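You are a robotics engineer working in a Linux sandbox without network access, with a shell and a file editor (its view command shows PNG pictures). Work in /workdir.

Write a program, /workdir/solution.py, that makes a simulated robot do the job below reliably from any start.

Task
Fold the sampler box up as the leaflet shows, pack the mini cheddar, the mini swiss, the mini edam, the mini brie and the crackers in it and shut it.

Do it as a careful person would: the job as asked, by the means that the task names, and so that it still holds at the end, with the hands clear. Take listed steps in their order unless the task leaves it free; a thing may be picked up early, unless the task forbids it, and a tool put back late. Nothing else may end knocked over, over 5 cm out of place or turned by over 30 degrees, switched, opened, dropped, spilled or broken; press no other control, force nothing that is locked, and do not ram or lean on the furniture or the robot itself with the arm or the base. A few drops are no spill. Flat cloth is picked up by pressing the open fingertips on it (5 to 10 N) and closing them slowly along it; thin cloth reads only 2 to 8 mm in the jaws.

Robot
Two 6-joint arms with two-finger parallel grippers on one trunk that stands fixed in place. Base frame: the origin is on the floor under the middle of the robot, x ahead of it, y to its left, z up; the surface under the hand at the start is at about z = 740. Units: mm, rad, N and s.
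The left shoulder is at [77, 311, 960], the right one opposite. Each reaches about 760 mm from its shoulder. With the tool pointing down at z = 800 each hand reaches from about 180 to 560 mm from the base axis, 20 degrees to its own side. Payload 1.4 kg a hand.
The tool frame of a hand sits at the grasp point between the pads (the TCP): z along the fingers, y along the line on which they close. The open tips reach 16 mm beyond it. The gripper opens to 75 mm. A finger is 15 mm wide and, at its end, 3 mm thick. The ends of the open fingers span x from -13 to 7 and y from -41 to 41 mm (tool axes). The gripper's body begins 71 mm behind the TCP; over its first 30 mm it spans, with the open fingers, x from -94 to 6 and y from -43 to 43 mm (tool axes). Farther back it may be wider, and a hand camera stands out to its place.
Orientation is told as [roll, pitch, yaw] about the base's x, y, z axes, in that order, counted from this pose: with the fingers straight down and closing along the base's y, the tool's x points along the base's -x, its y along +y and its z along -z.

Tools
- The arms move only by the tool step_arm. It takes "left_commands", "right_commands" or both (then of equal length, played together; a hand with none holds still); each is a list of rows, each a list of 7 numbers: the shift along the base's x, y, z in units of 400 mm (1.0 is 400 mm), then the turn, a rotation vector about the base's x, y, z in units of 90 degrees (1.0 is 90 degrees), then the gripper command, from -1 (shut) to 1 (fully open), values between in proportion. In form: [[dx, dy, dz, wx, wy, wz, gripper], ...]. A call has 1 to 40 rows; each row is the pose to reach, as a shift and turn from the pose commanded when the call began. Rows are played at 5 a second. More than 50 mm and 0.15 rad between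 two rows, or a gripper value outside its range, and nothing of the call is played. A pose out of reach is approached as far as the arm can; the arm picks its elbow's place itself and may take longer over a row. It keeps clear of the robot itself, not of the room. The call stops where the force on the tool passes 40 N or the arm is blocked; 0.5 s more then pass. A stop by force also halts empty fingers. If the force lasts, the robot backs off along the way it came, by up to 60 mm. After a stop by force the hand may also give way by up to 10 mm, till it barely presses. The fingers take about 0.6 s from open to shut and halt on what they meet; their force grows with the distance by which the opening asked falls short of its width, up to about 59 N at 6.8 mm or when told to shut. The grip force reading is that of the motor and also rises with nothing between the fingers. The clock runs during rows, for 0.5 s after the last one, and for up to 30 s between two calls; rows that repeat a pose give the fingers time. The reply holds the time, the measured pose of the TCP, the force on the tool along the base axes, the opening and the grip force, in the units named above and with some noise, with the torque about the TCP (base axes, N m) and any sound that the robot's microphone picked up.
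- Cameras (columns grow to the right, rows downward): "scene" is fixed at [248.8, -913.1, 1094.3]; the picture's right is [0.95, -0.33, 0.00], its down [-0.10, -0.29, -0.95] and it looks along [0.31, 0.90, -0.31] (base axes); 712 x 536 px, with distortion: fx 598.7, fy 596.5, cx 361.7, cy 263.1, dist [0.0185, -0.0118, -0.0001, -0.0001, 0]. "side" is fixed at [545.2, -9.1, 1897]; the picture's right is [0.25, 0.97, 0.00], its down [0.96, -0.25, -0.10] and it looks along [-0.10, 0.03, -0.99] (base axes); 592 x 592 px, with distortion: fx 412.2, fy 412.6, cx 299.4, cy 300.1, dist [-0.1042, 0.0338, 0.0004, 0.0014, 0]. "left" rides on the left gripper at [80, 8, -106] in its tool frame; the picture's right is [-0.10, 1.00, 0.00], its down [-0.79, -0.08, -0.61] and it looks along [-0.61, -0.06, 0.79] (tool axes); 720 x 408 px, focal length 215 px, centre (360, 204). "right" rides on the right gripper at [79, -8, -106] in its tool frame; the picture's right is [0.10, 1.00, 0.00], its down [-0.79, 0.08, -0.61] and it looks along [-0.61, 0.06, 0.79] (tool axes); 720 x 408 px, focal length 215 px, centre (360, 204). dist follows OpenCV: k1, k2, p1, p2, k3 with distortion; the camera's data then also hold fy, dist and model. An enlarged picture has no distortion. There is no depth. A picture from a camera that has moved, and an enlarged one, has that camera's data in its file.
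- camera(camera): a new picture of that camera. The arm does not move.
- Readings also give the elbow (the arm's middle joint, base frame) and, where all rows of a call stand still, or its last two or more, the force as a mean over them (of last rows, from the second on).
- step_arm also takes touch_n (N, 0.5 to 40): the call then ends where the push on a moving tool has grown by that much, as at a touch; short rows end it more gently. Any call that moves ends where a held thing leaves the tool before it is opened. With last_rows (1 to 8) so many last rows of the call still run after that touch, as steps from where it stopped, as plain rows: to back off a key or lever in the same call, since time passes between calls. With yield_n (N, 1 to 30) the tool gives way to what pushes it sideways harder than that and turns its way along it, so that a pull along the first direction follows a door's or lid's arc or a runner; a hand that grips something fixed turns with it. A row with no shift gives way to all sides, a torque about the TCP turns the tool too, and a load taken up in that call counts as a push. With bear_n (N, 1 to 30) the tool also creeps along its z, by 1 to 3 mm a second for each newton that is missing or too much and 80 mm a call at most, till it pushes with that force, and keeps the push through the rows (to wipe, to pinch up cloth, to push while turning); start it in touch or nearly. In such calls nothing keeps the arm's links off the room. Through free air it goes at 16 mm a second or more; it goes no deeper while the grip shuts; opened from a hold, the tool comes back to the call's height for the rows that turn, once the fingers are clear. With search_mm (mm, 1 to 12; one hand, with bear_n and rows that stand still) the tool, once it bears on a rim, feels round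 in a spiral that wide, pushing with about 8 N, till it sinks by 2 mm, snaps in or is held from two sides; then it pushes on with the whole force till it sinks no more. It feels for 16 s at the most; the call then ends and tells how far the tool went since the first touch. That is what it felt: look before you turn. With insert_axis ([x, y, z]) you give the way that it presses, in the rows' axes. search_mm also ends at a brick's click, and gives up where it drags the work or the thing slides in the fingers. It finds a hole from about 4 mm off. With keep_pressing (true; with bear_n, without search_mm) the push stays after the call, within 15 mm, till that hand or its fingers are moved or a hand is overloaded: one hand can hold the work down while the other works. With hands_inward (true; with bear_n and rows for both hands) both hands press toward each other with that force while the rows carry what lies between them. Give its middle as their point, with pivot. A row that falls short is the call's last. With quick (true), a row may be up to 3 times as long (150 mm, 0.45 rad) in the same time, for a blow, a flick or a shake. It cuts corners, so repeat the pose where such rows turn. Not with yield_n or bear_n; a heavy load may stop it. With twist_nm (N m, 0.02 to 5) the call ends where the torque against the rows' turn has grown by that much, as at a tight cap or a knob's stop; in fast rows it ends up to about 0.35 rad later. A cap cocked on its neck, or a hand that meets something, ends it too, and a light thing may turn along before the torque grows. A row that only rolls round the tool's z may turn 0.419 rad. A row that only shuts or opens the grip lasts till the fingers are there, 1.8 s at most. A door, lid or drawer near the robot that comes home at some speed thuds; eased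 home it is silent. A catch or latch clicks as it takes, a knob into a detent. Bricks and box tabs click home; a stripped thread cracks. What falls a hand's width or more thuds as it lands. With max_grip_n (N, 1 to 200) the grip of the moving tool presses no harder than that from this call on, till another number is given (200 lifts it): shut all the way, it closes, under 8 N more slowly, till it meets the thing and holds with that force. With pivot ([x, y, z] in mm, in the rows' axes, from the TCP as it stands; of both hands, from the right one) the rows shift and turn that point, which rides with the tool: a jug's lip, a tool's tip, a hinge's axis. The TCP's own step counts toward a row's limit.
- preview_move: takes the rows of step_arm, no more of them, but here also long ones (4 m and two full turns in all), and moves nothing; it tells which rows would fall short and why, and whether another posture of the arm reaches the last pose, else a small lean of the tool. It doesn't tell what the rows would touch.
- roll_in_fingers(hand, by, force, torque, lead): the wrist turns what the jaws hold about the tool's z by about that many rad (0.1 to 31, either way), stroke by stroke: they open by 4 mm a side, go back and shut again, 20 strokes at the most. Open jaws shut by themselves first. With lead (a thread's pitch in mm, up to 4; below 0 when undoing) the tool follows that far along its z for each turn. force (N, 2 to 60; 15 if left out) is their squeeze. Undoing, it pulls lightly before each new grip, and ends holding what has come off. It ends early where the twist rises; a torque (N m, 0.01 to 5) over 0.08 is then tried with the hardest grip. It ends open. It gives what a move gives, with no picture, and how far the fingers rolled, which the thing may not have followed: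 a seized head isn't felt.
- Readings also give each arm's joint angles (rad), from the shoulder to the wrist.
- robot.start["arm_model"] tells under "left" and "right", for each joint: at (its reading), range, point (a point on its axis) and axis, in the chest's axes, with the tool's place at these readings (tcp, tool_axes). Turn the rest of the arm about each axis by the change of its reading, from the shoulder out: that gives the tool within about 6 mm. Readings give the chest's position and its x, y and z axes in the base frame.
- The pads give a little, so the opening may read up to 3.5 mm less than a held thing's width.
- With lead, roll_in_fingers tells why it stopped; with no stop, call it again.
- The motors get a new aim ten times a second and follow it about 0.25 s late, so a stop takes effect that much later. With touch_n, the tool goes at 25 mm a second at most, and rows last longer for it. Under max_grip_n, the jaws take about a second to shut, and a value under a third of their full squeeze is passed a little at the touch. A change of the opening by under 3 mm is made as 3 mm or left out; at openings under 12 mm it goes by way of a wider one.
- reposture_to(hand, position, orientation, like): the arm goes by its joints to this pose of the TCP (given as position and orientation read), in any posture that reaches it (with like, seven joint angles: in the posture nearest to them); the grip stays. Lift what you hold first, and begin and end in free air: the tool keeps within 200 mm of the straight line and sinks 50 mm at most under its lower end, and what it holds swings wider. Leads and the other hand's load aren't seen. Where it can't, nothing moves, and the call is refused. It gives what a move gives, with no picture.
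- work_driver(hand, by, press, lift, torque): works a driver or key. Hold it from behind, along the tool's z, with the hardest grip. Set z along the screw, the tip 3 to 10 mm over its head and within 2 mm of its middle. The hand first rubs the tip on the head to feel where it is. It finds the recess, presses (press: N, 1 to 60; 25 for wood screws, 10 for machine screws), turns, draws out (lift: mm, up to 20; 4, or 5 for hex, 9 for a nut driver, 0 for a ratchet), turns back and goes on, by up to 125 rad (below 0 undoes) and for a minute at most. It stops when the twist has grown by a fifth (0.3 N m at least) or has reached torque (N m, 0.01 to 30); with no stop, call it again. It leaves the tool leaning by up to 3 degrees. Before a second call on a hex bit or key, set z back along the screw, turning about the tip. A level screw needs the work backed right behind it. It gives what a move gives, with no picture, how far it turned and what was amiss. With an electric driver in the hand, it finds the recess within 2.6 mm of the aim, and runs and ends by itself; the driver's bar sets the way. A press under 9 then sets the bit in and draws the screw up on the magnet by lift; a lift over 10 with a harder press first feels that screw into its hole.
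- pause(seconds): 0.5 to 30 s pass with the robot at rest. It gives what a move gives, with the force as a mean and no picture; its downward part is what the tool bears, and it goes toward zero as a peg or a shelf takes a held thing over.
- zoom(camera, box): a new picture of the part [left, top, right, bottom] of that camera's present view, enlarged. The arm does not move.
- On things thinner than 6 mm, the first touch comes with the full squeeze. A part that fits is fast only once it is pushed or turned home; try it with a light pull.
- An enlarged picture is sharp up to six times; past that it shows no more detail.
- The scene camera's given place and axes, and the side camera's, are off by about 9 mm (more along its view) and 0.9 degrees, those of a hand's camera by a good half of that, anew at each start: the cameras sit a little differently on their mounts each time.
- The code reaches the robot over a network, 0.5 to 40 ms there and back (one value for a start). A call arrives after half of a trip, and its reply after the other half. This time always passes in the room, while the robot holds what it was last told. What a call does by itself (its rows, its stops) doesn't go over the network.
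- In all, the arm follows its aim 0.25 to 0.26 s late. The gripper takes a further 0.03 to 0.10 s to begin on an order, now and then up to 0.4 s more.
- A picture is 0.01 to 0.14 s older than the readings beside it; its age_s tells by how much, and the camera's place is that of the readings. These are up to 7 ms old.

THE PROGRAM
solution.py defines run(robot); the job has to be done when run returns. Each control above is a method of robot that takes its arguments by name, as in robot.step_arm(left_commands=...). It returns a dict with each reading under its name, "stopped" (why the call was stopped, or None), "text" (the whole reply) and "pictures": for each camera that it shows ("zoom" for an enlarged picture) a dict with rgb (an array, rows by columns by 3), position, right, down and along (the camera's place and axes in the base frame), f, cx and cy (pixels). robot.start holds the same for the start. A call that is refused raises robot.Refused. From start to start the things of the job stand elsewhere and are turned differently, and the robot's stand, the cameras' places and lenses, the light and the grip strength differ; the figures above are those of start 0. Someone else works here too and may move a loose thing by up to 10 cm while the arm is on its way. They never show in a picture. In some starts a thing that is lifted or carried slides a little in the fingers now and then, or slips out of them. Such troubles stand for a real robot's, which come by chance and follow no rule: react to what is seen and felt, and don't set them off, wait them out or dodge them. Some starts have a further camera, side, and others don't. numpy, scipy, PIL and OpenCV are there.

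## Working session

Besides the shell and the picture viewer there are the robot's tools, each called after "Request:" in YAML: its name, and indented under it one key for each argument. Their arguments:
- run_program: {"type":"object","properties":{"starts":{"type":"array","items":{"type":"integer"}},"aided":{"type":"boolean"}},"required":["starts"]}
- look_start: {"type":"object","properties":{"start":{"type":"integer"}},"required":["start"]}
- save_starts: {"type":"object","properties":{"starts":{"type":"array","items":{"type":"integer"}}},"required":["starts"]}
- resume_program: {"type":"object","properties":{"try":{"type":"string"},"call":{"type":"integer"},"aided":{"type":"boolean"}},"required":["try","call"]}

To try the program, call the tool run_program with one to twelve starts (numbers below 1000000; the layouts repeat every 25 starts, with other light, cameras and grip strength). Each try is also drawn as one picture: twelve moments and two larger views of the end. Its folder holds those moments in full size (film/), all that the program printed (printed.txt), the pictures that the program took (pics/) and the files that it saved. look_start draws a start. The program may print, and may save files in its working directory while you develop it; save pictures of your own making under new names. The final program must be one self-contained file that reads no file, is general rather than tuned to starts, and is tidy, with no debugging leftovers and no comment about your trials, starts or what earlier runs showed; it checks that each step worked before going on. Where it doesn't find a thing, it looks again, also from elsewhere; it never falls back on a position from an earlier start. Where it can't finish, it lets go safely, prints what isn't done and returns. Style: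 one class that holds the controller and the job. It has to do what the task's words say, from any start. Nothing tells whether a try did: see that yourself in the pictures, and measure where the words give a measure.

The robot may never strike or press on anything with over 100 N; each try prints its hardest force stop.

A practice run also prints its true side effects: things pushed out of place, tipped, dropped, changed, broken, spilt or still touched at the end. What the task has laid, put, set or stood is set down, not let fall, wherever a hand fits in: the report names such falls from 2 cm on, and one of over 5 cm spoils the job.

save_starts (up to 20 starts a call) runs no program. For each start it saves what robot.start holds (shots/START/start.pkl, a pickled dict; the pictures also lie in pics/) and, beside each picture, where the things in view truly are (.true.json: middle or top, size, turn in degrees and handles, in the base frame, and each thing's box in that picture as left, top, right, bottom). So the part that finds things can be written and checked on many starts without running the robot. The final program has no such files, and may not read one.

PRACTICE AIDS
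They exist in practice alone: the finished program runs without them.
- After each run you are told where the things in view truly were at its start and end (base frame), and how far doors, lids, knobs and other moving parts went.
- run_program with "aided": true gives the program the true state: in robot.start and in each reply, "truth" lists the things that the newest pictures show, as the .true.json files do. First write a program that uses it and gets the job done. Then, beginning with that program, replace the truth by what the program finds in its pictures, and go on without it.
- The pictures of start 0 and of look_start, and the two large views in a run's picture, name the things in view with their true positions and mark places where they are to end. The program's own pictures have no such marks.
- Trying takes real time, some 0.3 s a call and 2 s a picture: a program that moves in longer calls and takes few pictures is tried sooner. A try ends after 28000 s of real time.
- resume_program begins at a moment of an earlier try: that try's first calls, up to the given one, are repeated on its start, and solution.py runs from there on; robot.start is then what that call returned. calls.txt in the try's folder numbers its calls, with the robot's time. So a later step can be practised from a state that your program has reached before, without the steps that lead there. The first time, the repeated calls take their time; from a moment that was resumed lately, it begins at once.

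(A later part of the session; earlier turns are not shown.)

```bash
cd /workdir; cat src/rig.py; cat src/planner.py
```

```text
from vision import *


class Rig:
    def __init__(self, robot):
        self.robot, self.reply = robot, robot.start
        chest, models = np.array(robot.start["chest position"]), robot.start["arm_model"]
        self.nominal, self.arms = ({h: arm_from(models[h], chest) for h in HANDS} for _ in range(2))
        self.command = {h: self.read_joints(h) for h in HANDS}
        self.opening = {h: self.gap(h) for h in HANDS}
        self.pushes, self.trim, self.leads = ({h: np.zeros(6) for h in HANDS} for _ in range(3))
        self.bands, self.adrift = dict.fromkeys(HANDS, BAND), set()
        self.stands = {h: self.arms[h].stand for h in HANDS}
        self.cameras, self.mounts, self.gains = robot.start["pictures"], {}, {}
        for name, picture in self.cameras.items():
            R, t = camera_of(picture)
            p, tool = self.read_pose(name) if name in HANDS else (np.zeros(3), np.eye(3))
            self.mounts[name] = (tool.T @ R, tool.T @ (t - p))
        self.fixed = [name for name in self.cameras if name not in HANDS]
        self.place, self.angles = None, dict.fromkeys(CREASES, 0.0)
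        self.table, self.furniture, self.items, self.packed, self.close_views = None, [], {}, {}, []
        self.carrying, self.working, self.latched, self.clicked = None, HANDS[0], False, False
        self.tried, self.shunned, self.chance = {}, [], np.random.default_rng(0)

    # ---- readings

    def read_pose(self, h):
        return np.array(self.reply[h + "_position"]), Rotation.from_euler("xyz", self.reply[h + "_orientation"]).as_matrix() @ DOWN

    def read_joints(self, h):
        """The read joint angles, refined by the read tool pose."""
        (p, R), q = self.read_pose(h), np.array(self.reply[h + "_joint angles"])[JOINTS]
        here, axes_here, points, axes = forward(self.nominal[h], q)
        J = np.vstack([np.cross(axes, here - points).T, 130 * axes.T])
        return q + np.linalg.solve(J.T @ J + 150 ** 2 * np.eye(6), J.T @ np.r_[p - here, 130 * turn_of(R @ axes_here.T)])

    def joints(self, h):
        """The true joint angles: the read ones with their offsets, flex and play."""
        q = self.read_joints(h)
        lag = self.command[h] - q
        load = GAIN * (lag - np.clip(lag, -1.5 * BAND, 1.5 * BAND))
        return q + self.arms[h].offset + FLEX_PER_NM * (gravity_torque(self.arms[h], q) - load) - PLAY * np.tanh(2 * lag / BAND)

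    def pose(self, h):
        return forward(self.arms[h], self.joints(h))[:2]

    def gap(self, h):
        return self.reply[h + "_finger_gap"]

    def squeeze(self, h):
        return self.reply[h + "_finger_force"]

    def miss(self, h, k):
        p, R = self.pose(h)
        return p + R @ k.offset - k.tip

    def camera_pose(self, name):
        (p, tool), (R, t) = self.pose(name) if name in HANDS else (np.zeros(3), np.eye(3)), self.mounts[name]
        return tool @ R, p + tool @ t

    def look(self, name, points=None, margin=12):
        """A picture and its camera's pose; with points, an enlarged one that frames them."""
        pose = self.camera_pose(name)
        if points is None:
            picture = self.call("camera", camera=name)["pictures"][name]
        else:
            size = np.array(self.cameras[name]["rgb"].shape[1::-1], float)
            uv = project(self.cameras[name], pose, np.asarray(points))
            low, high = np.clip(uv.min(0) - margin, 0, size), np.clip(uv.max(0) + margin, 0, size)
            half = size * np.clip(((high - low) / size).max(), 1 / 6, 1) / 2
            centre = np.clip((low + high) / 2, half, size - half)
            picture = self.call("zoom", camera=name, box=[int(v) for v in np.r_[centre - half, centre + half]])["pictures"]["zoom"]
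        return {**picture, "rgb": (picture["rgb"] * self.gains.get(name, 1.0)).astype(np.float32)}, pose

    # ---- control

    def call(self, name, **arguments):
        try:
            reply = getattr(self.robot, name)(**arguments)
        except self.robot.Refused as refusal:
            raise Setback(str(refusal)) from refusal
        if "left_position" in reply:
            self.reply = reply
        self.clicked |= bool(re.search("heard.*click", reply["text"]))
        return reply

    def has_lost_load(self):
        if self.carrying and self.squeeze(self.working) < 1:
            self.call("pause", seconds=0.7)
        return bool(self.carrying) and self.squeeze(self.working) < 1

    def anchor(self, h, q):
        """After a stop the robot's commanded pose is known only roughly; this sets it afresh, to a posture."""
        p, R = forward(self.nominal[h], q)[:2]
        self.call("reposture_to", hand=h, position=p.tolist(), orientation=Rotation.from_matrix(R @ DOWN).as_euler("xyz").tolist(),
                  like=np.insert(q, 2, 0).tolist())
        self.command[h] = q
        self.adrift.discard(h)

    def commands_for(self, h, path, pushes=None):
        """Joint commands that lead the true joints along path against friction and give the pushes."""
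        arm, here = self.arms[h], self.joints(h)
        weight = gravity_torque(arm, path)
        leads = []
        for q in path:
            moving = np.abs(q - here) > rad(0.08)
            self.leads[h] = np.where(moving, np.sign(q - here), 0.7 * self.leads[h])
            here = np.where(moving, q, here)
            leads.append(self.leads[h])
        commands = (path - arm.offset - FLEX_PER_NM * weight + self.trim[h]
                    + np.array(leads) * (self.bands[h] + BAND_PER_NM * np.abs(weight) + PLAY)
                    + (0 if pushes is None else push_offsets(arm, path, pushes)))
        commands[:-1] += HURRY * np.diff(path, axis=0)
        return np.clip(commands, arm.range[:, 0] + 0.01, arm.range[:, 1] - 0.01)

    def learn(self, h, before, most=7.0, unloaded=False):
        """Take from the last move what the joints need beyond their friction, up to a force of most (N)."""
        arm, q = self.arms[h], self.read_joints(h)
        band = self.bands[h] + BAND_PER_NM * np.abs(gravity_torque(arm, q))
        stretch = 1 + GAIN * FLEX_PER_NM
        drive = self.command[h] - q - (push_offsets(arm, q, self.pushes[h]) + self.trim[h]) / stretch
        way = np.sign(self.leads[h]) * ((q - before) * self.leads[h] > rad(0.15))
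        surplus = np.where(way != 0, drive - way * band, drive - np.clip(drive, -band, band))
        if unloaded:
            self.bands[h] = np.clip(self.bands[h] + 0.15 * way * surplus, 0.5 * BAND, 2 * BAND)
        p, _, points, axes = forward(arm, q)
        limit = most * norm(np.cross(axes, p - points)) / 1000 / GAIN + rad(0.5)
        self.trim[h] = np.clip(self.trim[h] + 0.75 * stretch * surplus, -limit, limit)

    def play(self, plans, hold=0, **options):
        """Play {hand: (joint commands, openings)} in step, with hold more rows at the end."""
        count = max(len(q) for q, _ in plans.values())
        todo = {h: np.c_[q, np.broadcast_to(gaps, len(q))][np.minimum(np.arange(count + hold), len(q) - 1)]
                for h, (q, gaps) in plans.items()}
        for _ in range(30):
            todo, arguments = self.split_rows(todo), {}
            for h, rows in todo.items():
                (p0, R0), (p, R) = (forward(self.nominal[h], q)[:2] for q in (self.command[h], rows[:40, :6]))
                arguments[h + "_commands"] = np.c_[(p - p0) / 400, running_turns(R @ R0.T) / (np.pi / 2),
                                                   np.clip(rows[:40, 6] / 37.5 - 1, -1, 1)].tolist()
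            if "short" in self.call("preview_move", **arguments)["text"]:
                raise Setback("the arm has no room for its move")
            stopped, played = self.call("step_arm", **arguments, **options)["stopped"], len(p)
            if stopped:
                played = min(int(re.search(r"row (\d+)|$", stopped).group(1) or played), played) - 1
            for h, rows in todo.items():
                self.command[h], self.opening[h] = rows[max(played - 1, 0), :6], rows[max(played - 1, 0), 6]
                todo[h] = rows[played:]
            if stopped:
                # A stop cancels the lead of both hands. Card that slips from the fingers, or holds them up, is no reason to give up.
                wanted, self.command, self.adrift = self.command, {h: self.read_joints(h) for h in HANDS}, set(HANDS)
                blocked = "blocked" in stopped and played == len(p) - 1 and any(self.pushes[h].any() for h in todo)
                if not (blocked or "left the tool" in stopped) or self.has_lost_load():
                    self.pushes, self.trim = ({h: np.zeros(6) for h in HANDS} for _ in range(2))
                    raise Setback(stopped)
                for h in set(HANDS) - set(todo):
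                    if self.pushes[h].any():
                        self.play({h: (wanted[h][None], self.opening[h])}, 1)
                for h in todo if blocked else ():
                    todo[h], self.pushes[h] = todo[h][1:], np.zeros(6)
            if not any(map(len, todo.values())):
                return
        raise Setback("the arm keeps stopping")

    def split_rows(self, todo):
        table = {h: np.vstack([np.r_[self.command[h], self.opening[h]], rows]) for h, rows in todo.items()}
        parts = 1
        for h, rows in table.items():
            p, R = forward(self.arms[h], rows[:, :6])[:2]
            turns = norm(turn_of(R[1:] @ R[:-1].transpose(0, 2, 1)))
            parts = np.maximum(parts, np.ceil(np.maximum(norm(np.diff(p, axis=0)) / 45, turns / 0.14)))
        times = np.concatenate([i + np.arange(1, n + 1) / n for i, n in enumerate(parts)])
        return {h: np.array([np.interp(times, np.arange(len(rows)), c) for c in rows.T]).T for h, rows in table.items()}

    def joint_line(self, h, start, goal):
        p, R = forward(self.arms[h], np.linspace(start, goal, 9))[:2]
        span = max(norm(np.diff(p, axis=0)).max() / 32, norm(turn_of(R[1:] @ R[:-1].transpose(0, 2, 1))).max() / 0.125)
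        return np.linspace(start, goal, int(8 * span) + 2)[1:]

    def path_for(self, h, keys):
        """Joint angles, pushes and openings that lead from the present pose through the keys."""
        (p, R), gap, push = self.pose(h), self.opening[h], self.pushes[h]
        rows = []
        for k in keys:
            start, spin = p + R @ k.offset, turn_of(k.R @ R.T)
            count = int(max(1, norm(k.tip - start) / k.step, norm(spin) / 0.1, norm((k.push - push)[:3]) / 7) + 0.7)
            for u in np.arange(1, count + 1) / count:
                axes = turn(spin * u) @ R
                rows.append((start + (k.tip - start) * u - axes @ k.offset, axes, gap + (k.opening - gap) * u, push + (k.push - push) * u))
            p, R, gap, push = k.tip - k.R @ k.offset, k.R, k.opening, k.push
        p, R, gaps, pushes = map(np.array, zip(*rows))
        return inverse(self.arms[h], p, R)[0], pushes, gaps

    def follow(self, strokes, hold=0, every=0, unloaded=False, most=7.0, patience=0, **options):
        """Lead hands through their keys; with every, correct the lead after each so many rows and wait for a late hand."""
        paths = {h: self.path_for(h, keys) for h, keys in strokes.items()}
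        count = max(len(path[0]) for path in paths.values())
        for rows in np.array_split(np.arange(count), -(-count // every) if every else 1):
            for _ in range(1 + patience):
                plans, aims, before = {}, {}, {h: self.read_joints(h) for h in paths}
                for h, path in paths.items():
                    q, pushes, gaps = (part[np.minimum(rows, len(part) - 1)] for part in path)
                    plans[h], self.pushes[h] = (self.commands_for(h, q, pushes), gaps), pushes[-1]
                    aims[h] = forward(self.arms[h], q[-1])[0]
                self.play(plans, hold * (rows[-1] == count - 1), **options)
                for h in paths if every else ():
                    self.learn(h, before[h], most, unloaded)
                misses = np.array([self.pose(h)[0] - aims[h] for h in paths])
                # A hand that is held up would strike the table when it comes free.
                if norm(misses).max() < 4.5 or misses[:, 2].max() > 12:
                    break
                rows = rows[-1:]
            if patience and (norm(misses).max() > 20 or misses[:, 2].max() > 12):
                raise Setback("the hand is held off its way")

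    def settle(self, h, k, tolerance=1.0, tries=4, unloaded=True, most=7.0):
        """Take out what friction has left of the way to a key; a hand that has shot past it is sent only part of the way back."""
        miss = np.zeros(3)
        for _ in range(tries):
            before, miss = miss, self.miss(h, k)
            if norm(miss) < tolerance:
                break
            overshot = miss @ before < 0 and norm(miss) > 3
            self.follow({h: [raised(k, 0, 0.6 * overshot * miss, k.step)]}, 1, 8, unloaded, most)
from rig import *


class Planner(Rig):
    # ---- planning

    def frames(self, **angles):
        return panel_frames(self.place, {**self.angles, **angles})

    def spot(self, name, x, y, z=0.0, **angles):
        R, t = self.frames(**angles)[name]
        return t + apply(R, vec(x, y, z))

    def outward(self, name):
        """The way out from a panel's crease when it lies flat."""
        return frame_at(self.place)[0] @ PANELS[name].out

    def obstacles(self, but=None, margin=1.0):
        buts = (but, self.carrying and self.carrying.name)
        return self.furniture + [block for name, item in self.items.items() if name not in buts for block in item_blocks(item, margin)]

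    def is_inside(self, place):
        return self.latched and np.abs(seen_from(self.place, place)[:2]).max() < 95

    def options(self, h, family, choices, touched=(), pressed=(), blocks=None, keep=40, leeway=7, need=4):
        """The best strokes of a family, over all combinations of its choices ({name: {value: cost}}).

        The fingertips may meet the touched panels, and the whole hand the pressed ones."""
        index = np.indices([len(values) for values in choices.values()]).reshape(len(choices), -1)
        if not index.size:
            return []
        picks = {name: np.reshape(list(values), (len(values), -1))[i].astype(float) for (name, values), i in zip(choices.items(), index)}
        costs = sum(np.array(list(values.values()))[i] for values, i in zip(choices.values(), index))
        for old in self.shunned:
            if old.hand == h and old.pick.keys() == picks.keys():
                costs = costs + 1.5 * np.mean([(values == old.pick[name]).all(1) for name, values in picks.items()], 0) ** 2
        keys, arm = family(**picks), self.arms[h]

        def gathered(name, *shape):
            return np.stack([np.broadcast_to(getattr(k, name), (len(costs), *shape)) for k in keys], 1)

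        R, gap = gathered("R", 3, 3), gathered("gap", 1)
        p = gathered("tip", 3) - apply(R, gathered("offset", 3))
        q, room = inverse(arm, p, R)
        leads = push_offsets(arm, q, gathered("push", 6))
        sent, costs = q + leads - arm.offset, costs + 2 * np.abs(leads).max((1, 2))
        smooth = np.abs(np.diff(q, axis=1)).max((1, 2)) < 1
        margin = np.where(smooth, np.minimum(room, joint_room(arm, sent) + 0.05).min(1) / 0.12, -1)
        live = np.flatnonzero(margin > 0)
        live = live[np.argsort(costs[live] - merit(margin[live]))][:6 * keep]
        if not len(live):
            return []
        room = np.minimum(*(chest_room(arm_balls(self.nominal[h], c[live])).min(1) for c in (sent, q - arm.offset))) * need / 22
        blocks = self.obstacles() if blocks is None else blocks
        for i, k in enumerate(keys):
            centres, radii = hand_balls(p[live, i], R[live, i], gap[live, i])
            room = np.minimum(room, (centres[..., 2] - radii - TABLE)[:, ~IS_TIP].min(1))
            low, high = centres.min(0) - radii[:, None] - 10, centres.max(0) + radii[:, None] + 10
            panels = [(panel_block(name, frame), name in touched)
                      for name, frame in self.frames(**key_row(k, live).angles).items() if name not in pressed]
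            for block, touch in panels + [(block, False) for block in blocks]:
                middle, size = np.atleast_2d(block[1]), np.abs(block[0]) @ block[2]
                near = ((low < (middle + size).max(0)) & (high > (middle - size).min(0))).all(1) & ~(IS_TIP & touch)
                if near.any():
                    room = np.minimum(room, block_room(block, centres[:, near], radii[near]).min(1) + leeway * touch)
        margin[live] = np.minimum(margin[live], room / need)
        return [SimpleNamespace(hand=h, keys=[key_row(k, i) for k in keys], q=q[i], sent=sent[i], margin=margin[i], cost=costs[i],
                                pick={name: values[i].squeeze()[()] for name, values in picks.items()})
                for i in live[np.argsort(costs[live] - merit(margin[live]))][:keep] if margin[i] > 0]

    def swept(self, keys):
        """Blocks that fill the room which the panels pass through during a stroke."""
        last, blocks = self.frames(), []
        for k in keys:
            for name, frame in self.frames(**k.angles).items():
                if np.abs(frame[0] - last[name][0]).max() > 0.15:
                    R, middle, half = panel_block(name, frame)
                    blocks.append((R, middle, half + 4))
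                    last[name] = frame
        return blocks

    def best_pair(self, movers, holders, cost=None, during=slice(None), held=-1):
        """The stroke and the other hand's hold that go best together."""
        best = plan_of()
        if not movers or not holders:
            return best
        models = {"q": self.arms, "sent": self.nominal}
        balls = {name: arm_balls(arms[holders[0].hand], np.array([getattr(o, name)[held] for o in holders])) for name, arms in models.items()}
        for mover in movers:
            margin = np.minimum(mover.margin, [o.margin for o in holders])
            costs = mover.cost + np.array([o.cost + (cost(mover, o) if cost else 0) for o in holders])
            live = np.flatnonzero(merit(margin) - costs > best.score)
            if len(live):
                for name, spare in (("q", 0), ("sent", 25)):
                    q, (centres, radii) = getattr(mover, name)[during], balls[name]
                    some = q[np.linspace(0, len(q) - 1, 5).astype(int)]
                    room = apart(arm_balls(models[name][mover.hand], some), (centres[live, None], radii)).min(1)
                    margin[live] = np.minimum(margin[live], (room - spare) / 22)
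                i = live[(merit(margin) - costs)[live].argmax()]
                best = best_plan([best, plan_of([mover, holders[i]], margin[i], costs[i])])
        return best

    def transit_room(self, h, q, gap):
        """Free room of postures (..., 6) from the table, the box, other things, the chest and the other arm."""
        arm, other = self.arms[h], OTHER[h]
        links, (p, R) = arm_balls(arm, q), forward(arm, q)[:2]
        centres, radii = hand_balls(p, R, gap)
        centres, radii = np.concatenate([centres, links[0][..., 3:13, :]], -2), np.r_[radii, links[1][3:13] - 12]
        if self.carrying:
            load = p[..., None, :] + self.carrying.corners @ np.swapaxes(R, -1, -2)
            centres, radii = np.concatenate([centres, load], -2), np.r_[radii, np.full(load.shape[-2], 3)]
        room = np.minimum((centres[..., 2] - radii).min(-1) - TABLE - 10, chest_room(links) + 18)
        for posture, spare in ((self.joints(other), 0), (self.command[other] + self.arms[other].offset, 25)):
            room = np.minimum(room, apart(links, arm_balls(self.arms[other], posture)) - spare)
        for block in self.obstacles() + [panel_block(name, frame) for name, frame in self.frames().items()]:
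            low = (centres[..., 2] - radii).min(-1) < block[1][2] + np.abs(block[0][2]) @ block[2] + 25
            room[low] = np.minimum(room[low], block_room(block, centres[low], radii).min(-1))
        return room

    def way_to(self, h, goal, gap):
        """Joint angles that lead to a posture through free air, round about where the straight way is too tight."""
        start, limits = self.joints(h), self.arms[h].range
        u = np.linspace(0, 1, 12)[:, None]
        ends = self.transit_room(h, np.array([start, goal]), gap)
        need = np.minimum(25, np.minimum(ends[0] - 3 + np.linspace(0, 120, 24), ends[1] - 3 + np.linspace(120, 0, 24)))
        best = (-np.inf, None)
        for scatter in (0, 0.15, 0.3, 0.5, 0.8):
            count = 40 if scatter else 1
            drift = self.chance.normal(0, scatter, (count, 6)) + scatter * np.array([0, -0.8, 0.5, 0, 0, 0])
            vias = np.clip(start + self.chance.uniform(0.2, 0.8, (count, 1)) * (goal - start) + drift, limits[:, 0] + 0.1, limits[:, 1] - 0.1)
            ways = np.concatenate([start + u * (vias[:, None] - start), vias[:, None] + u * (goal - vias[:, None])], 1)
            score = np.minimum((self.transit_room(h, ways, gap) - need).min(1), 0) - norm(drift)
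            best = max(best, (score.max(), vias[score.argmax()]), key=lambda b: b[0])
            if best[0] > -2.5:
                break
        self.tightest = best[0]
        return np.vstack([self.joint_line(h, start, best[1]), self.joint_line(h, best[1], goal)])

    def low_way_to(self, h, goal, gap):
        """Joint angles that carry an item to a posture as low as the things in between allow, so that it could not fall far."""
        arm, start = self.arms[h], self.joints(h)
        index, heights = np.arange(4 + int(1.5 * len(self.joint_line(h, start, goal)))), np.arange(45, 300, 15)
        u = index[:, None] / index[-1]
        p, R = forward(arm, start + u * (goal - start))[:2]
        best = (np.inf, None)
        for bulge in (0, 50, 100, 150):
            ground = (p + bulge * np.sin(np.pi * u) * unit((p - arm.points[0]) * LEVEL)) * LEVEL
            q = inverse(arm, ground + (TABLE + heights[:, None, None]) * UP, R)[0].clip(*(arm.range + [0.08, -0.08]).T)
            free = self.transit_room(h, q, gap) > 12
            levels = (free.argmax(0) - 2 * np.maximum(np.abs(index - index[:, None]) - 1, 0)).max(1)
            if free[levels, index].all() and np.abs(np.diff(q[levels, index], axis=0)).max() < 0.4:
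                best = min(best, (levels.mean() + bulge / 100, q[levels, index]), key=lambda b: b[0])
        if best[1] is None:
            return self.way_to(h, goal, gap)
        return np.vstack([self.joint_line(h, start, best[1][0]), best[1][1:], self.joint_line(h, best[1][-1], goal)])

    def travel(self, h, goal, gap=None, hold=0):
        gap, self.arms[h].stand = self.opening[h] if gap is None else gap, self.stands[h]
        path = (self.low_way_to if self.carrying else self.way_to)(h, goal, max(gap, self.opening[h]))
        self.pushes[h], self.trim[h] = np.zeros(6), np.zeros(6)
        self.play({h: (self.commands_for(h, path), gap)}, hold)
        if hold:
            self.learn(h, self.read_joints(h) - (goal - path[-min(len(path), 4)]), unloaded=True)

    def parked(self, h):
        """A posture beside the work, from which the hand's camera sees it and which hides it from no other."""
        side = np.sign(self.arms[h].points[0][1])
        return inverse(self.nominal[h], vec(280, 390 * side, TABLE + 280), hand_axes(ACROSS, 7 * side, 33, skew=-18 * side))[0]

    def is_parked(self, h, slack=0.08):
        return np.abs(self.joints(h) - self.parked(h)).max() < slack

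    def stand_by(self, *hands):
        for h in hands or HANDS:
            if not self.is_parked(h):
                self.travel(h, self.parked(h), hold=1)
            if h in self.adrift and not hands:
                self.anchor(h, self.command[h])

    def escape(self, h):
        """Where no planned way is accepted: go up as far as the arm will, and on by a way of the robot's own."""
        rise = min(TABLE + 220 - self.read_pose(h)[0][2], 160)
        if rise > 0:
            self.call("step_arm", **{h + "_commands": [[0, 0, rise * u / 400, 0, 0, 0, self.opening[h] / 37.5 - 1] for u in np.linspace(0.1, 1, 10)]})
        self.command[h], self.pushes[h], self.trim[h] = self.read_joints(h), np.zeros(6), np.zeros(6)
        self.anchor(h, self.parked(h))

    def withdraw(self, h, *shifts, gap=None):
        """Take the push off a hand and move it straight by the shifts."""
        p, R = self.pose(h)
        self.trim[h] = np.zeros(6)
        here = key(p + R[:, 2] * TIP, R, self.opening[h], step=14)
        opened = changed(here, opening=here.gap if gap is None else gap)
        self.follow({h: [here]}, 1)
        self.follow({h: [opened] * (1 if gap is None else 3) + [raised(opened, 0, shift) for shift in np.cumsum(shifts, 0)]})
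```

```bash
cd /workdir; grep -n "give\|width" src/*.py | head -30; cat dev/x_grip.py; head -30 runs/102_start38/log.txt
```

```text
src/geometry.py:109:LEAFLET = SimpleNamespace(width=427.0, length=275.0, slope=53.0)
src/geometry.py:147:def prism(outline, grip, skews, turns, give):
src/geometry.py:148:    """The shape of an item that lies flat. The jaws close across it at x = grip, turned by one of the skews, to its width less give."""
src/geometry.py:151:                           width=np.ptp(corners[:, 1]), give=give)
src/geometry.py:154:def cuboid(length, width, give=4.0):
src/geometry.py:155:    return prism(symmetric([(length / 2, -width / 2), (length / 2, width / 2)]), 0.0, (0,), (0, 180), give)
src/geometry.py:158:def wedge(width):
src/geometry.py:160:    half = [(-37, -6.5), (29, -width / 2), (37, -13.5)]
src/geometry.py:168:    return changed(cuboid(*size[:2], flat.give), corners=corners - low - size * LEVEL / 2, height=size[2], grip=flat.grip / 3, turns=flat.turns)
src/geometry.py:244:    return axes, foot + axes @ [LEAFLET.length / 2, 0, -28], vec(LEAFLET.length / 2, LEAFLET.width / 2, 28) + 4
src/geometry.py:339:    """How far the joint commands must lead for the tool to give a force (N) and a torque about the TCP (N mm)."""
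src/geometry.py:458:    """A step of the job: home is where the box best lies for it, and plan gives the strokes for action."""
src/job.py:189:        for opening in item.width - item.give - 0.4 * np.arange(5):
src/rig.py:101:        """Joint commands that lead the true joints along path against friction and give the pushes."""
src/rig.py:150:                # A stop cancels the lead of both hands. Card that slips from the fingers, or holds them up, is no reason to give up.
src/strokes.py:183:        """The pads clamp the inner wall together with the narrow top, so that the top's own crease has to give."""
src/strokes.py:401:            down = key(point, R, item.width + spare, step=10, touch=(corner, 0))
src/vision.py:23:    height, width = picture["rgb"].shape[:2]
src/vision.py:25:            & (uv[..., 0] < width - border) & (uv[..., 1] < height - border))
src/vision.py:84:    """Factors for red, green and blue that give the flat blank its usual colour."""
src/vision.py:178:        inside = (behind > 0) & (abs(along) < LEAFLET.width / 2)
src/vision.py:179:        kernel = np.where(inside, -1.0 * (behind < 40), (abs(behind) < 30) & (abs(along) < LEAFLET.width / 2 + 40))
import sys; sys.path.insert(0,'/workdir/dev')
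from lab import *
S=int(os.getcwd().split('start')[-1])
CAP,ASK=[(2,0),(3,0),(4,0),(1,0),(2,39.5),(3,40),(200,41.3),(2,0),(3,0),(5,0)][S//25]
class Grip(Lab):
    def rows(s,h,gap,n,**o):
        t=s.reply['time_s']; r=s.call('step_arm',**{h+'_commands':[[0]*6+[gap/37.5-1]]*n},**o); s.opening[h]=gap
        if r['stopped']: s.command[h]=s.read_joints(h)
        return f"{s.reply['time_s']-t:.1f}s {s.gap(h):.1f}/{s.squeeze(h):.1f}"+(' CRACK' if 'crack' in r['text'] else '')+(' stop' if r['stopped'] else '')
    def work(s):
        s.mark=s.calls; s.observe(); h='right'
        s.rows(h,75,2,max_grip_n=200); s.log('free',CAP,*[s.rows(h,0,1,max_grip_n=CAP) for _ in range(5)]); s.rows(h,75,3,max_grip_n=200)
        name='crackers'; pick,put=s.plan_move(name,s.spare_places(name)).strokes
        h,(over,near,down)=pick.hand,pick.keys
        s.arrive(pick,name); s.approach(pick); s.follow({h:[down]},1,4); out=[]
        for i in range(70):
            k=changed(down,tip=down.tip+down.R[:,1]*s.chance.uniform(-3,3),R=turn(UP*rad(s.chance.uniform(-3,3)))@down.R,opening=55)
            s.follow({h:[k]},1,max_grip_n=200)
            if CAP==200: s.rows(h,45.3,2)
            o=[]
            for _ in range(4):
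                o.append(s.rows(h,ASK,2,max_grip_n=CAP))
                if s.squeeze(h)>.8 or 'CRACK' in o[-1] or CAP==200: break
            o.append(s.rows(h,ASK,2,max_grip_n=3.5 if CAP==1 else CAP))
            s.log(i,*o)
            if 'CRACK' in ''.join(o): break
            s.rows(h,55,2,max_grip_n=200)
        return False
def run(robot):
    Grip(robot).go()
survey t=65 (451,6,156) errors 14 2.9 table 254.0
   ->
free 3 5.3s 0.0/11.7 0.8s 0.0/10.8 0.7s 0.0/11.2 0.7s 0.0/11.0 0.7s 0.0/11.1
0 2.0s 40.8/5.4 0.9s 40.8/5.4
1 1.7s 41.5/5.8 0.9s 41.5/5.9
2 1.9s 41.1/5.1 0.9s 41.1/4.6
3 1.7s 40.8/12.0 1.4s 39.4/4.8
4 1.9s 38.4/7.5 1.4s 38.4/5.5
5 2.4s 36.4/3.9 CRACK 0.9s 37.1/6.3
end t=120 calls=121 cpu=6 mb=264
```

```bash
cd /workdir; cat src/sight.py; cat dev/lab.py
```

```text
from strokes import *


class Sight(Strokes):
    # ---- calibration

    def survey(self):
        """Find the blank, and from it the joints' offsets and the cameras' true places."""
        for _ in range(4):
            self.find_blank()
            before = self.sight_blank(self.fixed[-1])
            sightings = []
            for h in HANDS:
                for q in self.survey_postures(h):
                    with suppress(Setback):
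                        self.travel(h, q, 75.0, 2)
                        sightings.append((h, self.joints(h) - self.arms[h].offset, self.sight_blank(h, close=False)))
                self.stand_by(h)
            after = self.sight_blank(self.fixed[-1])
            origin = frame_at(self.place)[1]
            if before and after and norm((origin - before.t) @ before.R - (origin - after.t) @ after.R) < 2.5:
                if self.calibrate_arms([sighting for sighting in sightings if sighting[2]]):
                    break
        else:
            raise Setback("the cameras could not be calibrated")
        for name in self.fixed:
            fit = self.sight_blank(name)
            if fit:
                self.mounts[name] = (fit.R, fit.t)
        self.find_furniture()

    def find_blank(self):
        for h in HANDS:
            self.play({h: (self.commands_for(h, self.joint_line(h, self.joints(h), self.parked(h))), 75.0)}, 1)
        self.place, match = locate_blank([self.look(name) for name in self.fixed])
        if match < 0.5:
            self.place, match = locate_blank([self.look(name) for name in self.cameras])
        for name in self.cameras:
            self.gains[name] = self.gains.get(name, 1.0) * colour_gains(*self.look(name), self.place)
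        self.find_furniture()

    def find_furniture(self):
        names = self.fixed if len(self.fixed) > 1 else self.cameras
        self.table, leaflet = locate_furniture([self.view(name) for name in names], self.place)
        self.furniture = [] if leaflet is None else [leaflet_block(leaflet)]

    def survey_postures(self, h, count=7, n=3000):
        """Varied postures from which the hand's camera sees much of the blank."""
        axes, origin = frame_at(self.place)
        side, draw = np.sign(self.arms[h].points[0][1]), partial(self.chance.uniform, size=(n, 1))
        p = vec(draw(260, 500), side * draw(-40, 260), TABLE + draw(80, 170))
        R = turn(vec(draw(-0.5, 0.5), draw(-0.5, 0.5), 0)) @ turn(draw(-3, 3) * UP) @ DOWN
        q, room = inverse(self.arms[h], p, R)
        eye = p + R @ self.mounts[h][1]
        x, y, z = np.moveaxis((origin + FLAT_POINTS[::6] @ axes.T - eye[:, None]) @ (R @ self.mounts[h][0]), -1, 0)
        seen = ((abs(x) < 1.55 * z) & (y > -0.85 * z) & (y < np.where(abs(x) < 0.8 * z, -0.05, 0.85) * z)).mean(1)
        options = q[(room > 0.15) & (eye[:, 2] > TABLE + 130) & (seen > 0.45)]
        options = options[self.transit_room(h, options, 75.0) > 40]
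        chosen = [options.mean(0)]
        for _ in range(count):
            chosen.append(options[norm((options[:, None] - np.array(chosen)) * [1.5, 1, 1, 1.3, 1.5, 0.6]).min(1).argmax()])
        return sorted(chosen[1:], key=lambda q: q[5])

    def sight_blank(self, name, close=True):
        """Where a camera must be for the flat blank to lie at its supposed place."""
        axes, origin = frame_at(self.place)
        picture, pose = self.look(name, origin + FLAT_POINTS @ axes.T if close else None, 30)
        seen, _ = locate_blank([(picture, pose)], near=self.place)
        fit = fit_camera_to_blank(picture, pose, seen)
        if fit:
            spin = axes @ frame_at(seen)[0].T
            both = np.kron(np.eye(2), spin)
            return changed(fit, R=spin @ fit.R, t=spin @ (fit.t - frame_at(seen)[1]) + origin, information=both @ fit.information @ both.T)

    def calibrate_arms(self, sightings):
        """Fit the blank's place, the joints' offsets, the stands and the cameras' mounts; odd sightings are left out."""
        origin = frame_at(self.place)[1]
        scatter = np.diag([0.4 ** 2] * 3 + [rad(0.15) ** 2] * 3)
        scales = np.r_[40, 40, rad(4), np.tile(np.r_[rad([0.7, 1.3, 1.0, 2, 1.5, 2.5]), 3, 3, 3, rad([0.35] * 3), 7, 3, 3, rad([0.2, 0.4])], 2)]

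        def unpack(x, h):
            own, foot = x[3 + 17 * HANDS.index(h):][:17], self.arms[h].points[0]
            lean = turn(vec(own[15], own[16] + STAND_LEAN, 0))
            return (changed(self.arms[h], offset=own[:6], stand=(lean, foot + own[12:15] - lean @ foot)),
                    (turn(own[9:12]) @ self.mounts[h][0], self.mounts[h][1] + own[6:9]))

        def misfit(scaled):
            x, out = scaled * scales, [scaled]
            spin, models = turn(UP * x[2]), {h: unpack(x, h) for h in HANDS}
            for (h, q, fit), root in zip(sightings, roots):
                arm, (R, t) = models[h]
                p, tool = forward(arm, q + arm.offset)[:2]
                seen = spin @ (fit.t - origin) + origin + x[:3] * LEVEL
                out.append(root @ np.r_[p + tool @ t - seen, turn_of(tool @ R @ (spin @ fit.R).T)])
            return np.concatenate(out)

        while all(sum(sighting[0] == h for sighting in sightings) >= 4 for h in HANDS):
            roots = [np.linalg.cholesky(np.linalg.inv(scatter + 4 * np.linalg.inv(fit.information))).T for _, _, fit in sightings]
            result = least_squares(misfit, np.zeros(len(scales)), loss="soft_l1", f_scale=2.0)
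            self.errors = errors = norm(result.fun[len(scales):].reshape(-1, 6))
            if errors.max() < 7:
                x = result.x * scales
                self.place = self.place + x[:3]
                for h in HANDS:
                    self.arms[h], self.mounts[h] = unpack(x, h)
                    self.stands[h] = self.arms[h].stand
                return True
            del sightings[errors.argmax()]
        return False

    # ---- watching

    def view(self, name, points=None):
        picture, pose = self.look(name, points)
        return changed(study(picture, pose, norm(pose[1] - frame_at(self.place)[1])), loose=name in HANDS)

    def view_of_goods(self, name, weight=1.0, points=None):
        view = self.view(name, points)
        balls = [hand_balls(*self.pose(h), self.gap(h)) if h == name else arm_balls(self.arms[h], self.joints(h)) for h in HANDS]
        hidden = hidden_by(view, [np.concatenate(part) for part in zip(*balls)], self.furniture)
        return SimpleNamespace(picture=view.picture, pose=view.pose, goods=item_evidence(view, self.frames(), hidden), weight=weight)

    def box_corners(self, margin=25.0):
        points = np.vstack([t + np.c_[PANELS[name].outline, np.zeros(len(PANELS[name].outline))] @ R.T for name, (R, t) in self.frames().items()])
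        return np.vstack([points + margin * shift for shift in (AHEAD, -AHEAD, ACROSS, -ACROSS, UP)])

    def is_shut(self):
        return min(self.angles["back"], self.angles["lid"]) > 84

    def observe(self):
        """Stand by and see where the box and the goods are, and how far each crease is folded."""
        self.stand_by()
        self.find_box()
        for name, spot in self.packed.items():
            self.items[name] = changed(self.items[name], place=placed_on(self.place, spot))
        if self.angles["lid"] < 20 or not self.packed:
            self.find_goods()

    def find_box(self):
        for _ in range(3):
            guess, views = self.place, [self.view(name, self.box_corners()) for name in self.cameras]
            self.place, self.angles = meaning(track_box(views, state_of(guess, self.angles)))
            if norm(self.place - guess) < 20:
                break
        rolled = self.angles["top"] + self.angles["inner"] > 165
        self.latched = self.angles["front"] > 80 and (self.latched or self.clicked or rolled)
        if self.latched:
            self.angles.update(dict.fromkeys(("front", *EARS[:2]), 90.0), top=80.0, inner=100.0)
            self.angles.update({side: np.clip(self.angles[side], 86, 90) for side in SIDES})

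    def outlooks(self):
        """More and more views of the table: first from where the cameras are, then from a hand that goes looking."""
        tray = self.spot("base", *np.array(list(product((-120, 120), (-120, 120), (0, 50)))).T[..., None])
        yield [self.view_of_goods(name, 1.0, points) for name in self.fixed for points in (None, tray)[:1 + bool(self.packed)]]
        yield [self.view_of_goods(h, 0.4) for h in HANDS]
        for h, bearing in product(HANDS, (-25, 50)):
            foot = self.arms[h].points[0]
            heading = bearing * np.sign(foot[1])
            point = foot * LEVEL + 370 * turn(UP * rad(heading))[:, 0] + (TABLE + 215) * UP
            self.travel(h, inverse(self.arms[h], point, hand_axes(ACROSS, pitch=20, skew=heading))[0], 75.0, 1)
            yield [self.view_of_goods(name, 0.7) for name in (h, *self.fixed)]

    def find_goods(self):
        """Look till each item is clearly seen, or nothing speaks against its being where it was."""
        def is_sure(item):
            return item.score > (0 if item.name in self.items and norm(item.place - self.items[item.name].place) < 6 else 0.8)

        views, self.close_views = self.close_views, []
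        for more in self.outlooks():
            views += more
            found = locate_items(views, self.items, self.packed, self.table)
            if len(found) == len(ITEMS) and all(name in self.packed or is_sure(item) for name, item in found.items()):
                break
        self.items = found
        self.packed = {name: seen_from(self.place, item.place) for name, item in found.items() if name in self.packed and self.is_inside(item.place)}
        self.stand_by()

    def note(self, name, place):
        """An item has been put to a place."""
        self.items[name] = changed(self.items[name], place=place)
        if self.is_inside(place):
            self.packed[name] = seen_from(self.place, place)

    def confirm(self, h, tip, name=None):
        """See with a hand's own camera that its work is in place, and correct the arm's model by the little that it seems off."""
        if name:
            old, views = self.items[name], [self.view_of_goods(h)]
            near = fit_item(views, old, 0)
            pivot, shift, spin = frame_at(old.place)[1], (near.place - old.place) * LEVEL, (near.place - old.place) * UP
            if near.score < max(0.25, fit_shapes(views, name, old.place).score - 0.15) or norm(shift) > 14:
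                self.close_views = views
                raise Moved(f"the {name} has moved")
        else:
            pivot, (shift, spin, match) = tip, fit_to_box(self.view(h), state_of(self.place, self.angles), tip, self.chance)
            if match < 0.15 or norm(shift) > 10:
                raise Moved("the box has moved")
            shift, spin = shift / 2, spin / 2
        back, (R, t) = turn(-spin), self.arms[h].stand
        self.arms[h].stand = (back @ R, back @ (t - shift - pivot) + pivot)
import os,sys
os.environ.setdefault('OMP_NUM_THREADS','1'); os.environ.setdefault('OPENBLAS_NUM_THREADS','1')
sys.path.insert(0,os.environ.get('SRC','/workdir/src'))
from job import *
import pickle,time,glob,traceback
cv2.setNumThreads(1)
np.set_printoptions(precision=1,suppress=True,linewidth=220)
TRUE={'front wall':'front','wall top':'top','inner wall':'inner','back wall':'back','lid':'lid','lid flap':'flap',
 'right side':'side+','left side':'side-','right front ear':'front ear+','left front ear':'front ear-','right back ear':'back ear+','left back ear':'back ear-','right lid wing':'wing+','left lid wing':'wing-'}
SH={n:n.replace('front ear','fe').replace('back ear','be').replace('side','s').replace('wing','w') for n in CREASES}
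def fa(a): return ' '.join(f'{SH[n]}={v:.0f}' for n,v in a.items() if abs(v)>2.5)
def fp(p): return f'({p[0]:.0f},{p[1]:.0f},{np.degrees(p[2])%360:.0f})'
def fs(o): return f"{o.hand[0]}{o.margin:.1f} "+','.join(f"{k[:3]}={np.round(v).astype(int)}".replace(' ','_') for k,v in o.pick.items())
def brief(t): return re.sub(r'stopped in |the |hand is |force on the tool passed its limit at | hand|arm was |[;(] ?(the readings|the comm|hand on).*','',t)[:60]
def slim(items): return {n:(i.place,int(i.height>23),i.score) for n,i in items.items()}
def fat(items): return {n:changed(SHAPES[n][v[1]],place=v[0],score=v[2]) if isinstance(v,tuple) else changed(SHAPES[n][0],place=v,score=1.) for n,v in items.items()}
class Lab(Job):
    aided=True; stop_after=None; rich=True
    def __init__(s,robot,state=None):
        s.clicked=s.latched=False; s.packed={}; s.seen=None; s.told={}; s.truth={}; s.calls=0; s.shots=[]; s.notes=[]; s.cpu=0
        if state:
            s.__dict__.update(pickle.load(open(state,'rb'))); s.robot=robot
            s.items={n:p if hasattr(p,'place') else changed(SHAPES[n][0],place=p,score=1.) for n,p in s.items.items()}
            if not hasattr(s,'close_views'): s.close_views=[]
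            if 'left_position' in robot.start: s.reply=robot.start
        else: super().__init__(robot)
    def log(s,*a):
        with open('log.txt','a') as f: print(*a,file=f)
    def call(s,name,**a):
        try: r=super().call(name,**a)
        finally: s.calls+=1
        for t in r.get('truth') or []: s.truth[t['name'].replace('sampler box ','')]=t
        for l in r['text'].split('\n'):
            if 'heard' in l: s.notes.append(f'[{s.calls} {l[:40]}]')
        if r.get('stopped'): s.notes.append(f"[{s.calls} STOP {brief(r['stopped'])}]")
        if name=='preview_move' and 'short' in r['text']: s.notes.append(f"[{s.calls} {r['text'][:170]}]")
        if name=='step_arm':
            with open('moves.pkl','ab') as f: pickle.dump(dict(n=s.calls,t=r['time_s'],place=s.place,**{h:dict(cmd=s.command[h].copy(),q=s.read_joints(h),F=np.array(r[h+'_contact_force']),T=np.array(r[h+'_torque']),pose=s.pose(h),grip=r[h+'_finger_force'],gap=s.gap(h),push=s.pushes[h].copy(),trim=s.trim[h].copy()) for h in HANDS}),f)
        return r
    def look(s,name,points=None,margin=12):
        pic,pose=super().look(name,points,margin)
        s.shots.append(dict(n=s.calls,cam=name,zoom=points is not None,pose=pose,gains=s.gains.get(name,1.),meta={k:v for k,v in pic.items() if k!='rgb'})); return pic,pose
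    def save(s):
        pickle.dump({k:v for k,v in s.__dict__.items() if k not in('robot','close_views','stop_after','rich','aided','around','watch','names','cams','chunk','span')},open(f'state{s.calls}.pkl','wb'))
    def mine(s,t):
        R,d,a=s.bias; return np.r_[R@np.array(t['centre'][:2])+d,rad(t['yaw'])+a]
    def true_state(s):
        T=s.truth; box=s.mine(T['sampler box']) if 'sampler box' in T else None
        return box,{TRUE[n]:t['now'] for n,t in T.items() if n in TRUE and 'now' in t},{n.split()[-1]:s.mine(t) for n,t in T.items() if n.split()[-1] in ITEMS and 'goal' not in n}
    def record(s,kind,**more):
        with open('obs.pkl','ab') as f: pickle.dump(dict(kind=kind,shots=s.shots,place=s.place,angles=dict(s.angles),items=slim(s.items),packed=dict(s.packed),truth=s.true_state() if s.truth else None,raw=s.truth,
            balls=[arm_balls(s.arms[h],s.joints(h)) for h in HANDS],hands=[hand_balls(*s.pose(h),s.gap(h)) for h in HANDS],table=s.table,furniture=s.furniture,**more),f)
    def survey(s):
        super().survey(); s.log('survey t=%.0f'%s.reply['time_s'],fp(s.place),'errors',len(s.errors),s.errors.max().round(1),'table',s.table[0,0])
        if s.truth:
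            T=s.truth['sampler box']; a=wrapped(s.place[2]-rad(T['yaw'])); R=turn(UP*a)[:2,:2]; s.bias=(R,s.place[:2]-R@np.array(T['centre'][:2]),a)
    def find_box(s):
        s.shots=[]; s.truth={}; guess=(s.place,dict(s.angles)); super().find_box()
        s.record('observe',guess=guess); moved=s.place-guess[0]; moved[2]=np.degrees(wrapped(moved[2]))
        news={n:v for n,v in s.angles.items() if abs(v-s.told.get(n,0))>4}; s.told.update(news); wrong=[]
        if s.truth:
            box,a,_=s.true_state(); mine={**s.angles,'inner':s.angles['inner']+s.angles['top']}
            if 'inner' in a: a['inner']=a['inner']+a['top'] if 'top' in a else mine['inner']
            wrong=[f'TRUE {SH[n]}={v:.0f}' for n,v in a.items() if n!='top' and abs(v-mine[n])>6]
            if box is not None and norm(box[:2]-s.place[:2])>3: wrong.append('TRUE '+fp(box))
        s.log('   ->',*([fp(s.place),'off',moved] if np.abs(moved).max()>2.5 else []),*[f'{SH[n]}={v:.0f}' for n,v in news.items()],*wrong,*s.notes); s.notes=[]
    def find_goods(s):
        s.shots=[]; s.truth={}; old=dict(s.items); super().find_goods(); out=[]
        s.record('goods',old=slim(old))
        if len(s.shots)>4: out.append(f'{len(s.shots)} views')
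        out+=[f'{n} lost' for n in ITEMS if n not in s.items]+[f'{n} off {norm((p.place-old[n].place)[:2]):.0f}' for n,p in s.items.items() if n in old and norm((p.place-old[n].place)[:2])>7]+[f'{n} on edge' for n,p in s.items.items() if p.height>23]
        if s.truth:
            for n,p in s.true_state()[2].items():
                k=len(ITEMS[n].turns); e=(s.items[n].place if n in s.items else p)-p; e[2]=np.degrees(wrapped(k*e[2])/k)
                if norm(e[:2])>6 or abs(e[2])>9: out.append(f'WRONG {n} {e}')
            out+=[f"{n} tilt {t['tilt']}" for n,t in s.truth.items() if t.get('tilt',0)>2.5 and n not in TRUE]
        if out: s.log('     goods:',*out)
    def confirm(s,h,tip,item=None):
        s.shots=[]; s.truth={}; p0,R0=s.pose(h); q=s.joints(h)
        try: super().confirm(h,tip,item)
        finally:
            p,R=s.pose(h); d=p+R@R0.T@(tip-p0)-tip; s.record('confirm',item=item,h=h,tip=tip,q=q,stand=s.stands[h],d=d,spin=turn_of(R@R0.T))
            if norm(d)>3.5: s.notes.append(f'[fix {h[0]} {d.round()}]'.replace('.',''))
    def follow(s,strokes,*a,**k):
        super().follow(strokes,*a,**k); h=next(iter(strokes))
        if sys._getframe(1).f_code.co_name=='grasp': s.notes.append(f"{s.opening[h]:.1f}/{s.gap(h):.1f}/{s.reply[h+'_finger_force']:.1f}")
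        if sys._getframe(1).f_code.co_name=='lift' and len(strokes[h])>5: s.notes.append(f'nip:{s.gap(h):.0f}')
    def approach(s,stroke):
        try: super().approach(stroke)
        finally:
            m=norm(s.miss(stroke.hand,stroke.keys[1]))
            if m>3: s.notes.append(f'[settle {m:.0f}]')
    def way_to(s,h,goal,gap):
        w=super().way_to(h,goal,gap)
        if s.tightest<-6: s.notes.append(f'[{s.calls} tight {h[0]} {s.tightest:.0f}]')
        return w
    def attempt(s,label,plan,action,*a,**k):
        s.log(f'@{s.mark} t={s.reply["time_s"]:.0f} {label} {plan.score:.1f}',' | '.join(fs(o) for o in plan.strokes))
        super().attempt(label,plan,action,*a,**k)
    def retreat(s):
        s.log('   SETBACK',s.calls,brief(str(sys.exc_info()[1])),'/'.join(f.name for f in traceback.extract_tb(sys.exc_info()[2]) if f.name not in('loop','work','advance','attempt')),*s.notes); s.notes=[]
        p,R=s.pose(s.working); pts=p+110*np.vstack([np.eye(3),-np.eye(3)])*[1,1,.6]
        if not isinstance(sys.exc_info()[1],Moved) and p[2]<TABLE+200: cv2.imwrite(f'sb{s.calls}.jpg',np.vstack([np.hstack([cv2.resize(s.look(n,None if n in HANDS else pts)[0]['rgb'],(600,400)) for n in row]) for row in (s.fixed,HANDS)]).clip(0,255).astype(np.uint8)[...,::-1])
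        super().retreat()
    def work(s):
        s.mark=s.calls; s.save()
        if s.stop_after and s.stop_after(s): return False
        return super().work()
    def go(s):
        try:
            if s.place is None: s.survey()
            s.loop()
        except Exception as e: s.log('END',traceback.format_exc()[-700:] if not isinstance(e,(Stuck,Setback)) else repr(e))
        s.log('end t=%.0f calls=%d cpu=%.0f mb=%.0f'%(s.reply['time_s'],s.calls,time.process_time(),__import__('resource').getrusage(0).ru_maxrss/1e3))
def resume(robot,cls=Lab):
    st=robot.start; S=os.getcwd().split('_')[-1]
    if 'arm_model' in st and st.get('time_s',1)<.01: return cls(robot)
    for f in sorted(glob.glob(f'/workdir/runs/*_{S}/state*.pkl'),key=os.path.getmtime)[::-1]:
        d=pickle.load(open(f,'rb')); r=d['reply']
        if 'mounts' in d and 'fixed' in d and isinstance(d['fixed'],list) and -.1<st['time_s']-r['time_s']<1.5 and ('left_position' not in st or np.abs(np.r_[r['left_position'],r['right_position']]-np.r_[st['left_position'],st['right_position']]).max()<1.5):
            return cls(robot,f)
    raise SystemExit('no state')
def offline(path,cls=Lab):
    class R: pass
    r=R(); r.start={}; return cls(r,path)
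def records(path):
    out=[]
    with open(path,'rb') as f:
        while True:
            try: out.append(pickle.load(f))
            except EOFError: return out
class Watch(Lab):
    """Pictures and truth after each follow() of the named methods."""
    watch=(); chunk=2; cams=('scene',); around=None; names=None
    def peek(s,tag,k=None,h=None):
        s.truth={}
        c=s.around(s) if s.around else s.spot('base',0,0); pts=c+s.span*np.vstack([np.eye(3),-np.eye(3)])*[1,1,.5]
        for name in s.cams: pic,_=s.look(name,pts); cv2.imwrite(f'w{s.calls:04d}_{name}.png',pic['rgb'][...,::-1])
        s.look('side',pts)
        box,a,_=s.true_state(); A=frame_at(s.place)[0]; m=s.miss(h,k)@A if k else ''
        d='' if box is None else np.r_[((box-s.place)*LEVEL)@A[:,:2],np.degrees(wrapped(box[2]-s.place[2]))]
        s.log('    ',s.calls,tag,fa({n:v for n,v in a.items() if s.names is None or n in s.names}),'box',d,'miss',m,'F',np.array(s.reply[h+'_contact_force'])@A,'gap %.1f/%.0f'%(s.gap(h),s.reply[h+'_finger_force']),*s.notes); s.notes=[]
    span=130
    def follow(s,strokes,hold=0,*a,**o):
        names=[f.name for f in traceback.extract_stack()]
        if names[-2] not in s.watch: return super().follow(strokes,hold,*a,**o)
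        n=max(map(len,strokes.values()))
        for i in range(0,n,s.chunk):
            part={h:k[i:i+s.chunk] or k[-1:] for h,k in strokes.items()}; h=next(iter(part))
            try: super().follow(part,hold*(i+s.chunk>=n),*a,**o)
            finally: s.peek('want '+fa({n:float(np.squeeze(v)) for n,v in part[h][-1].angles.items()})+' |',part[h][-1],h)
```

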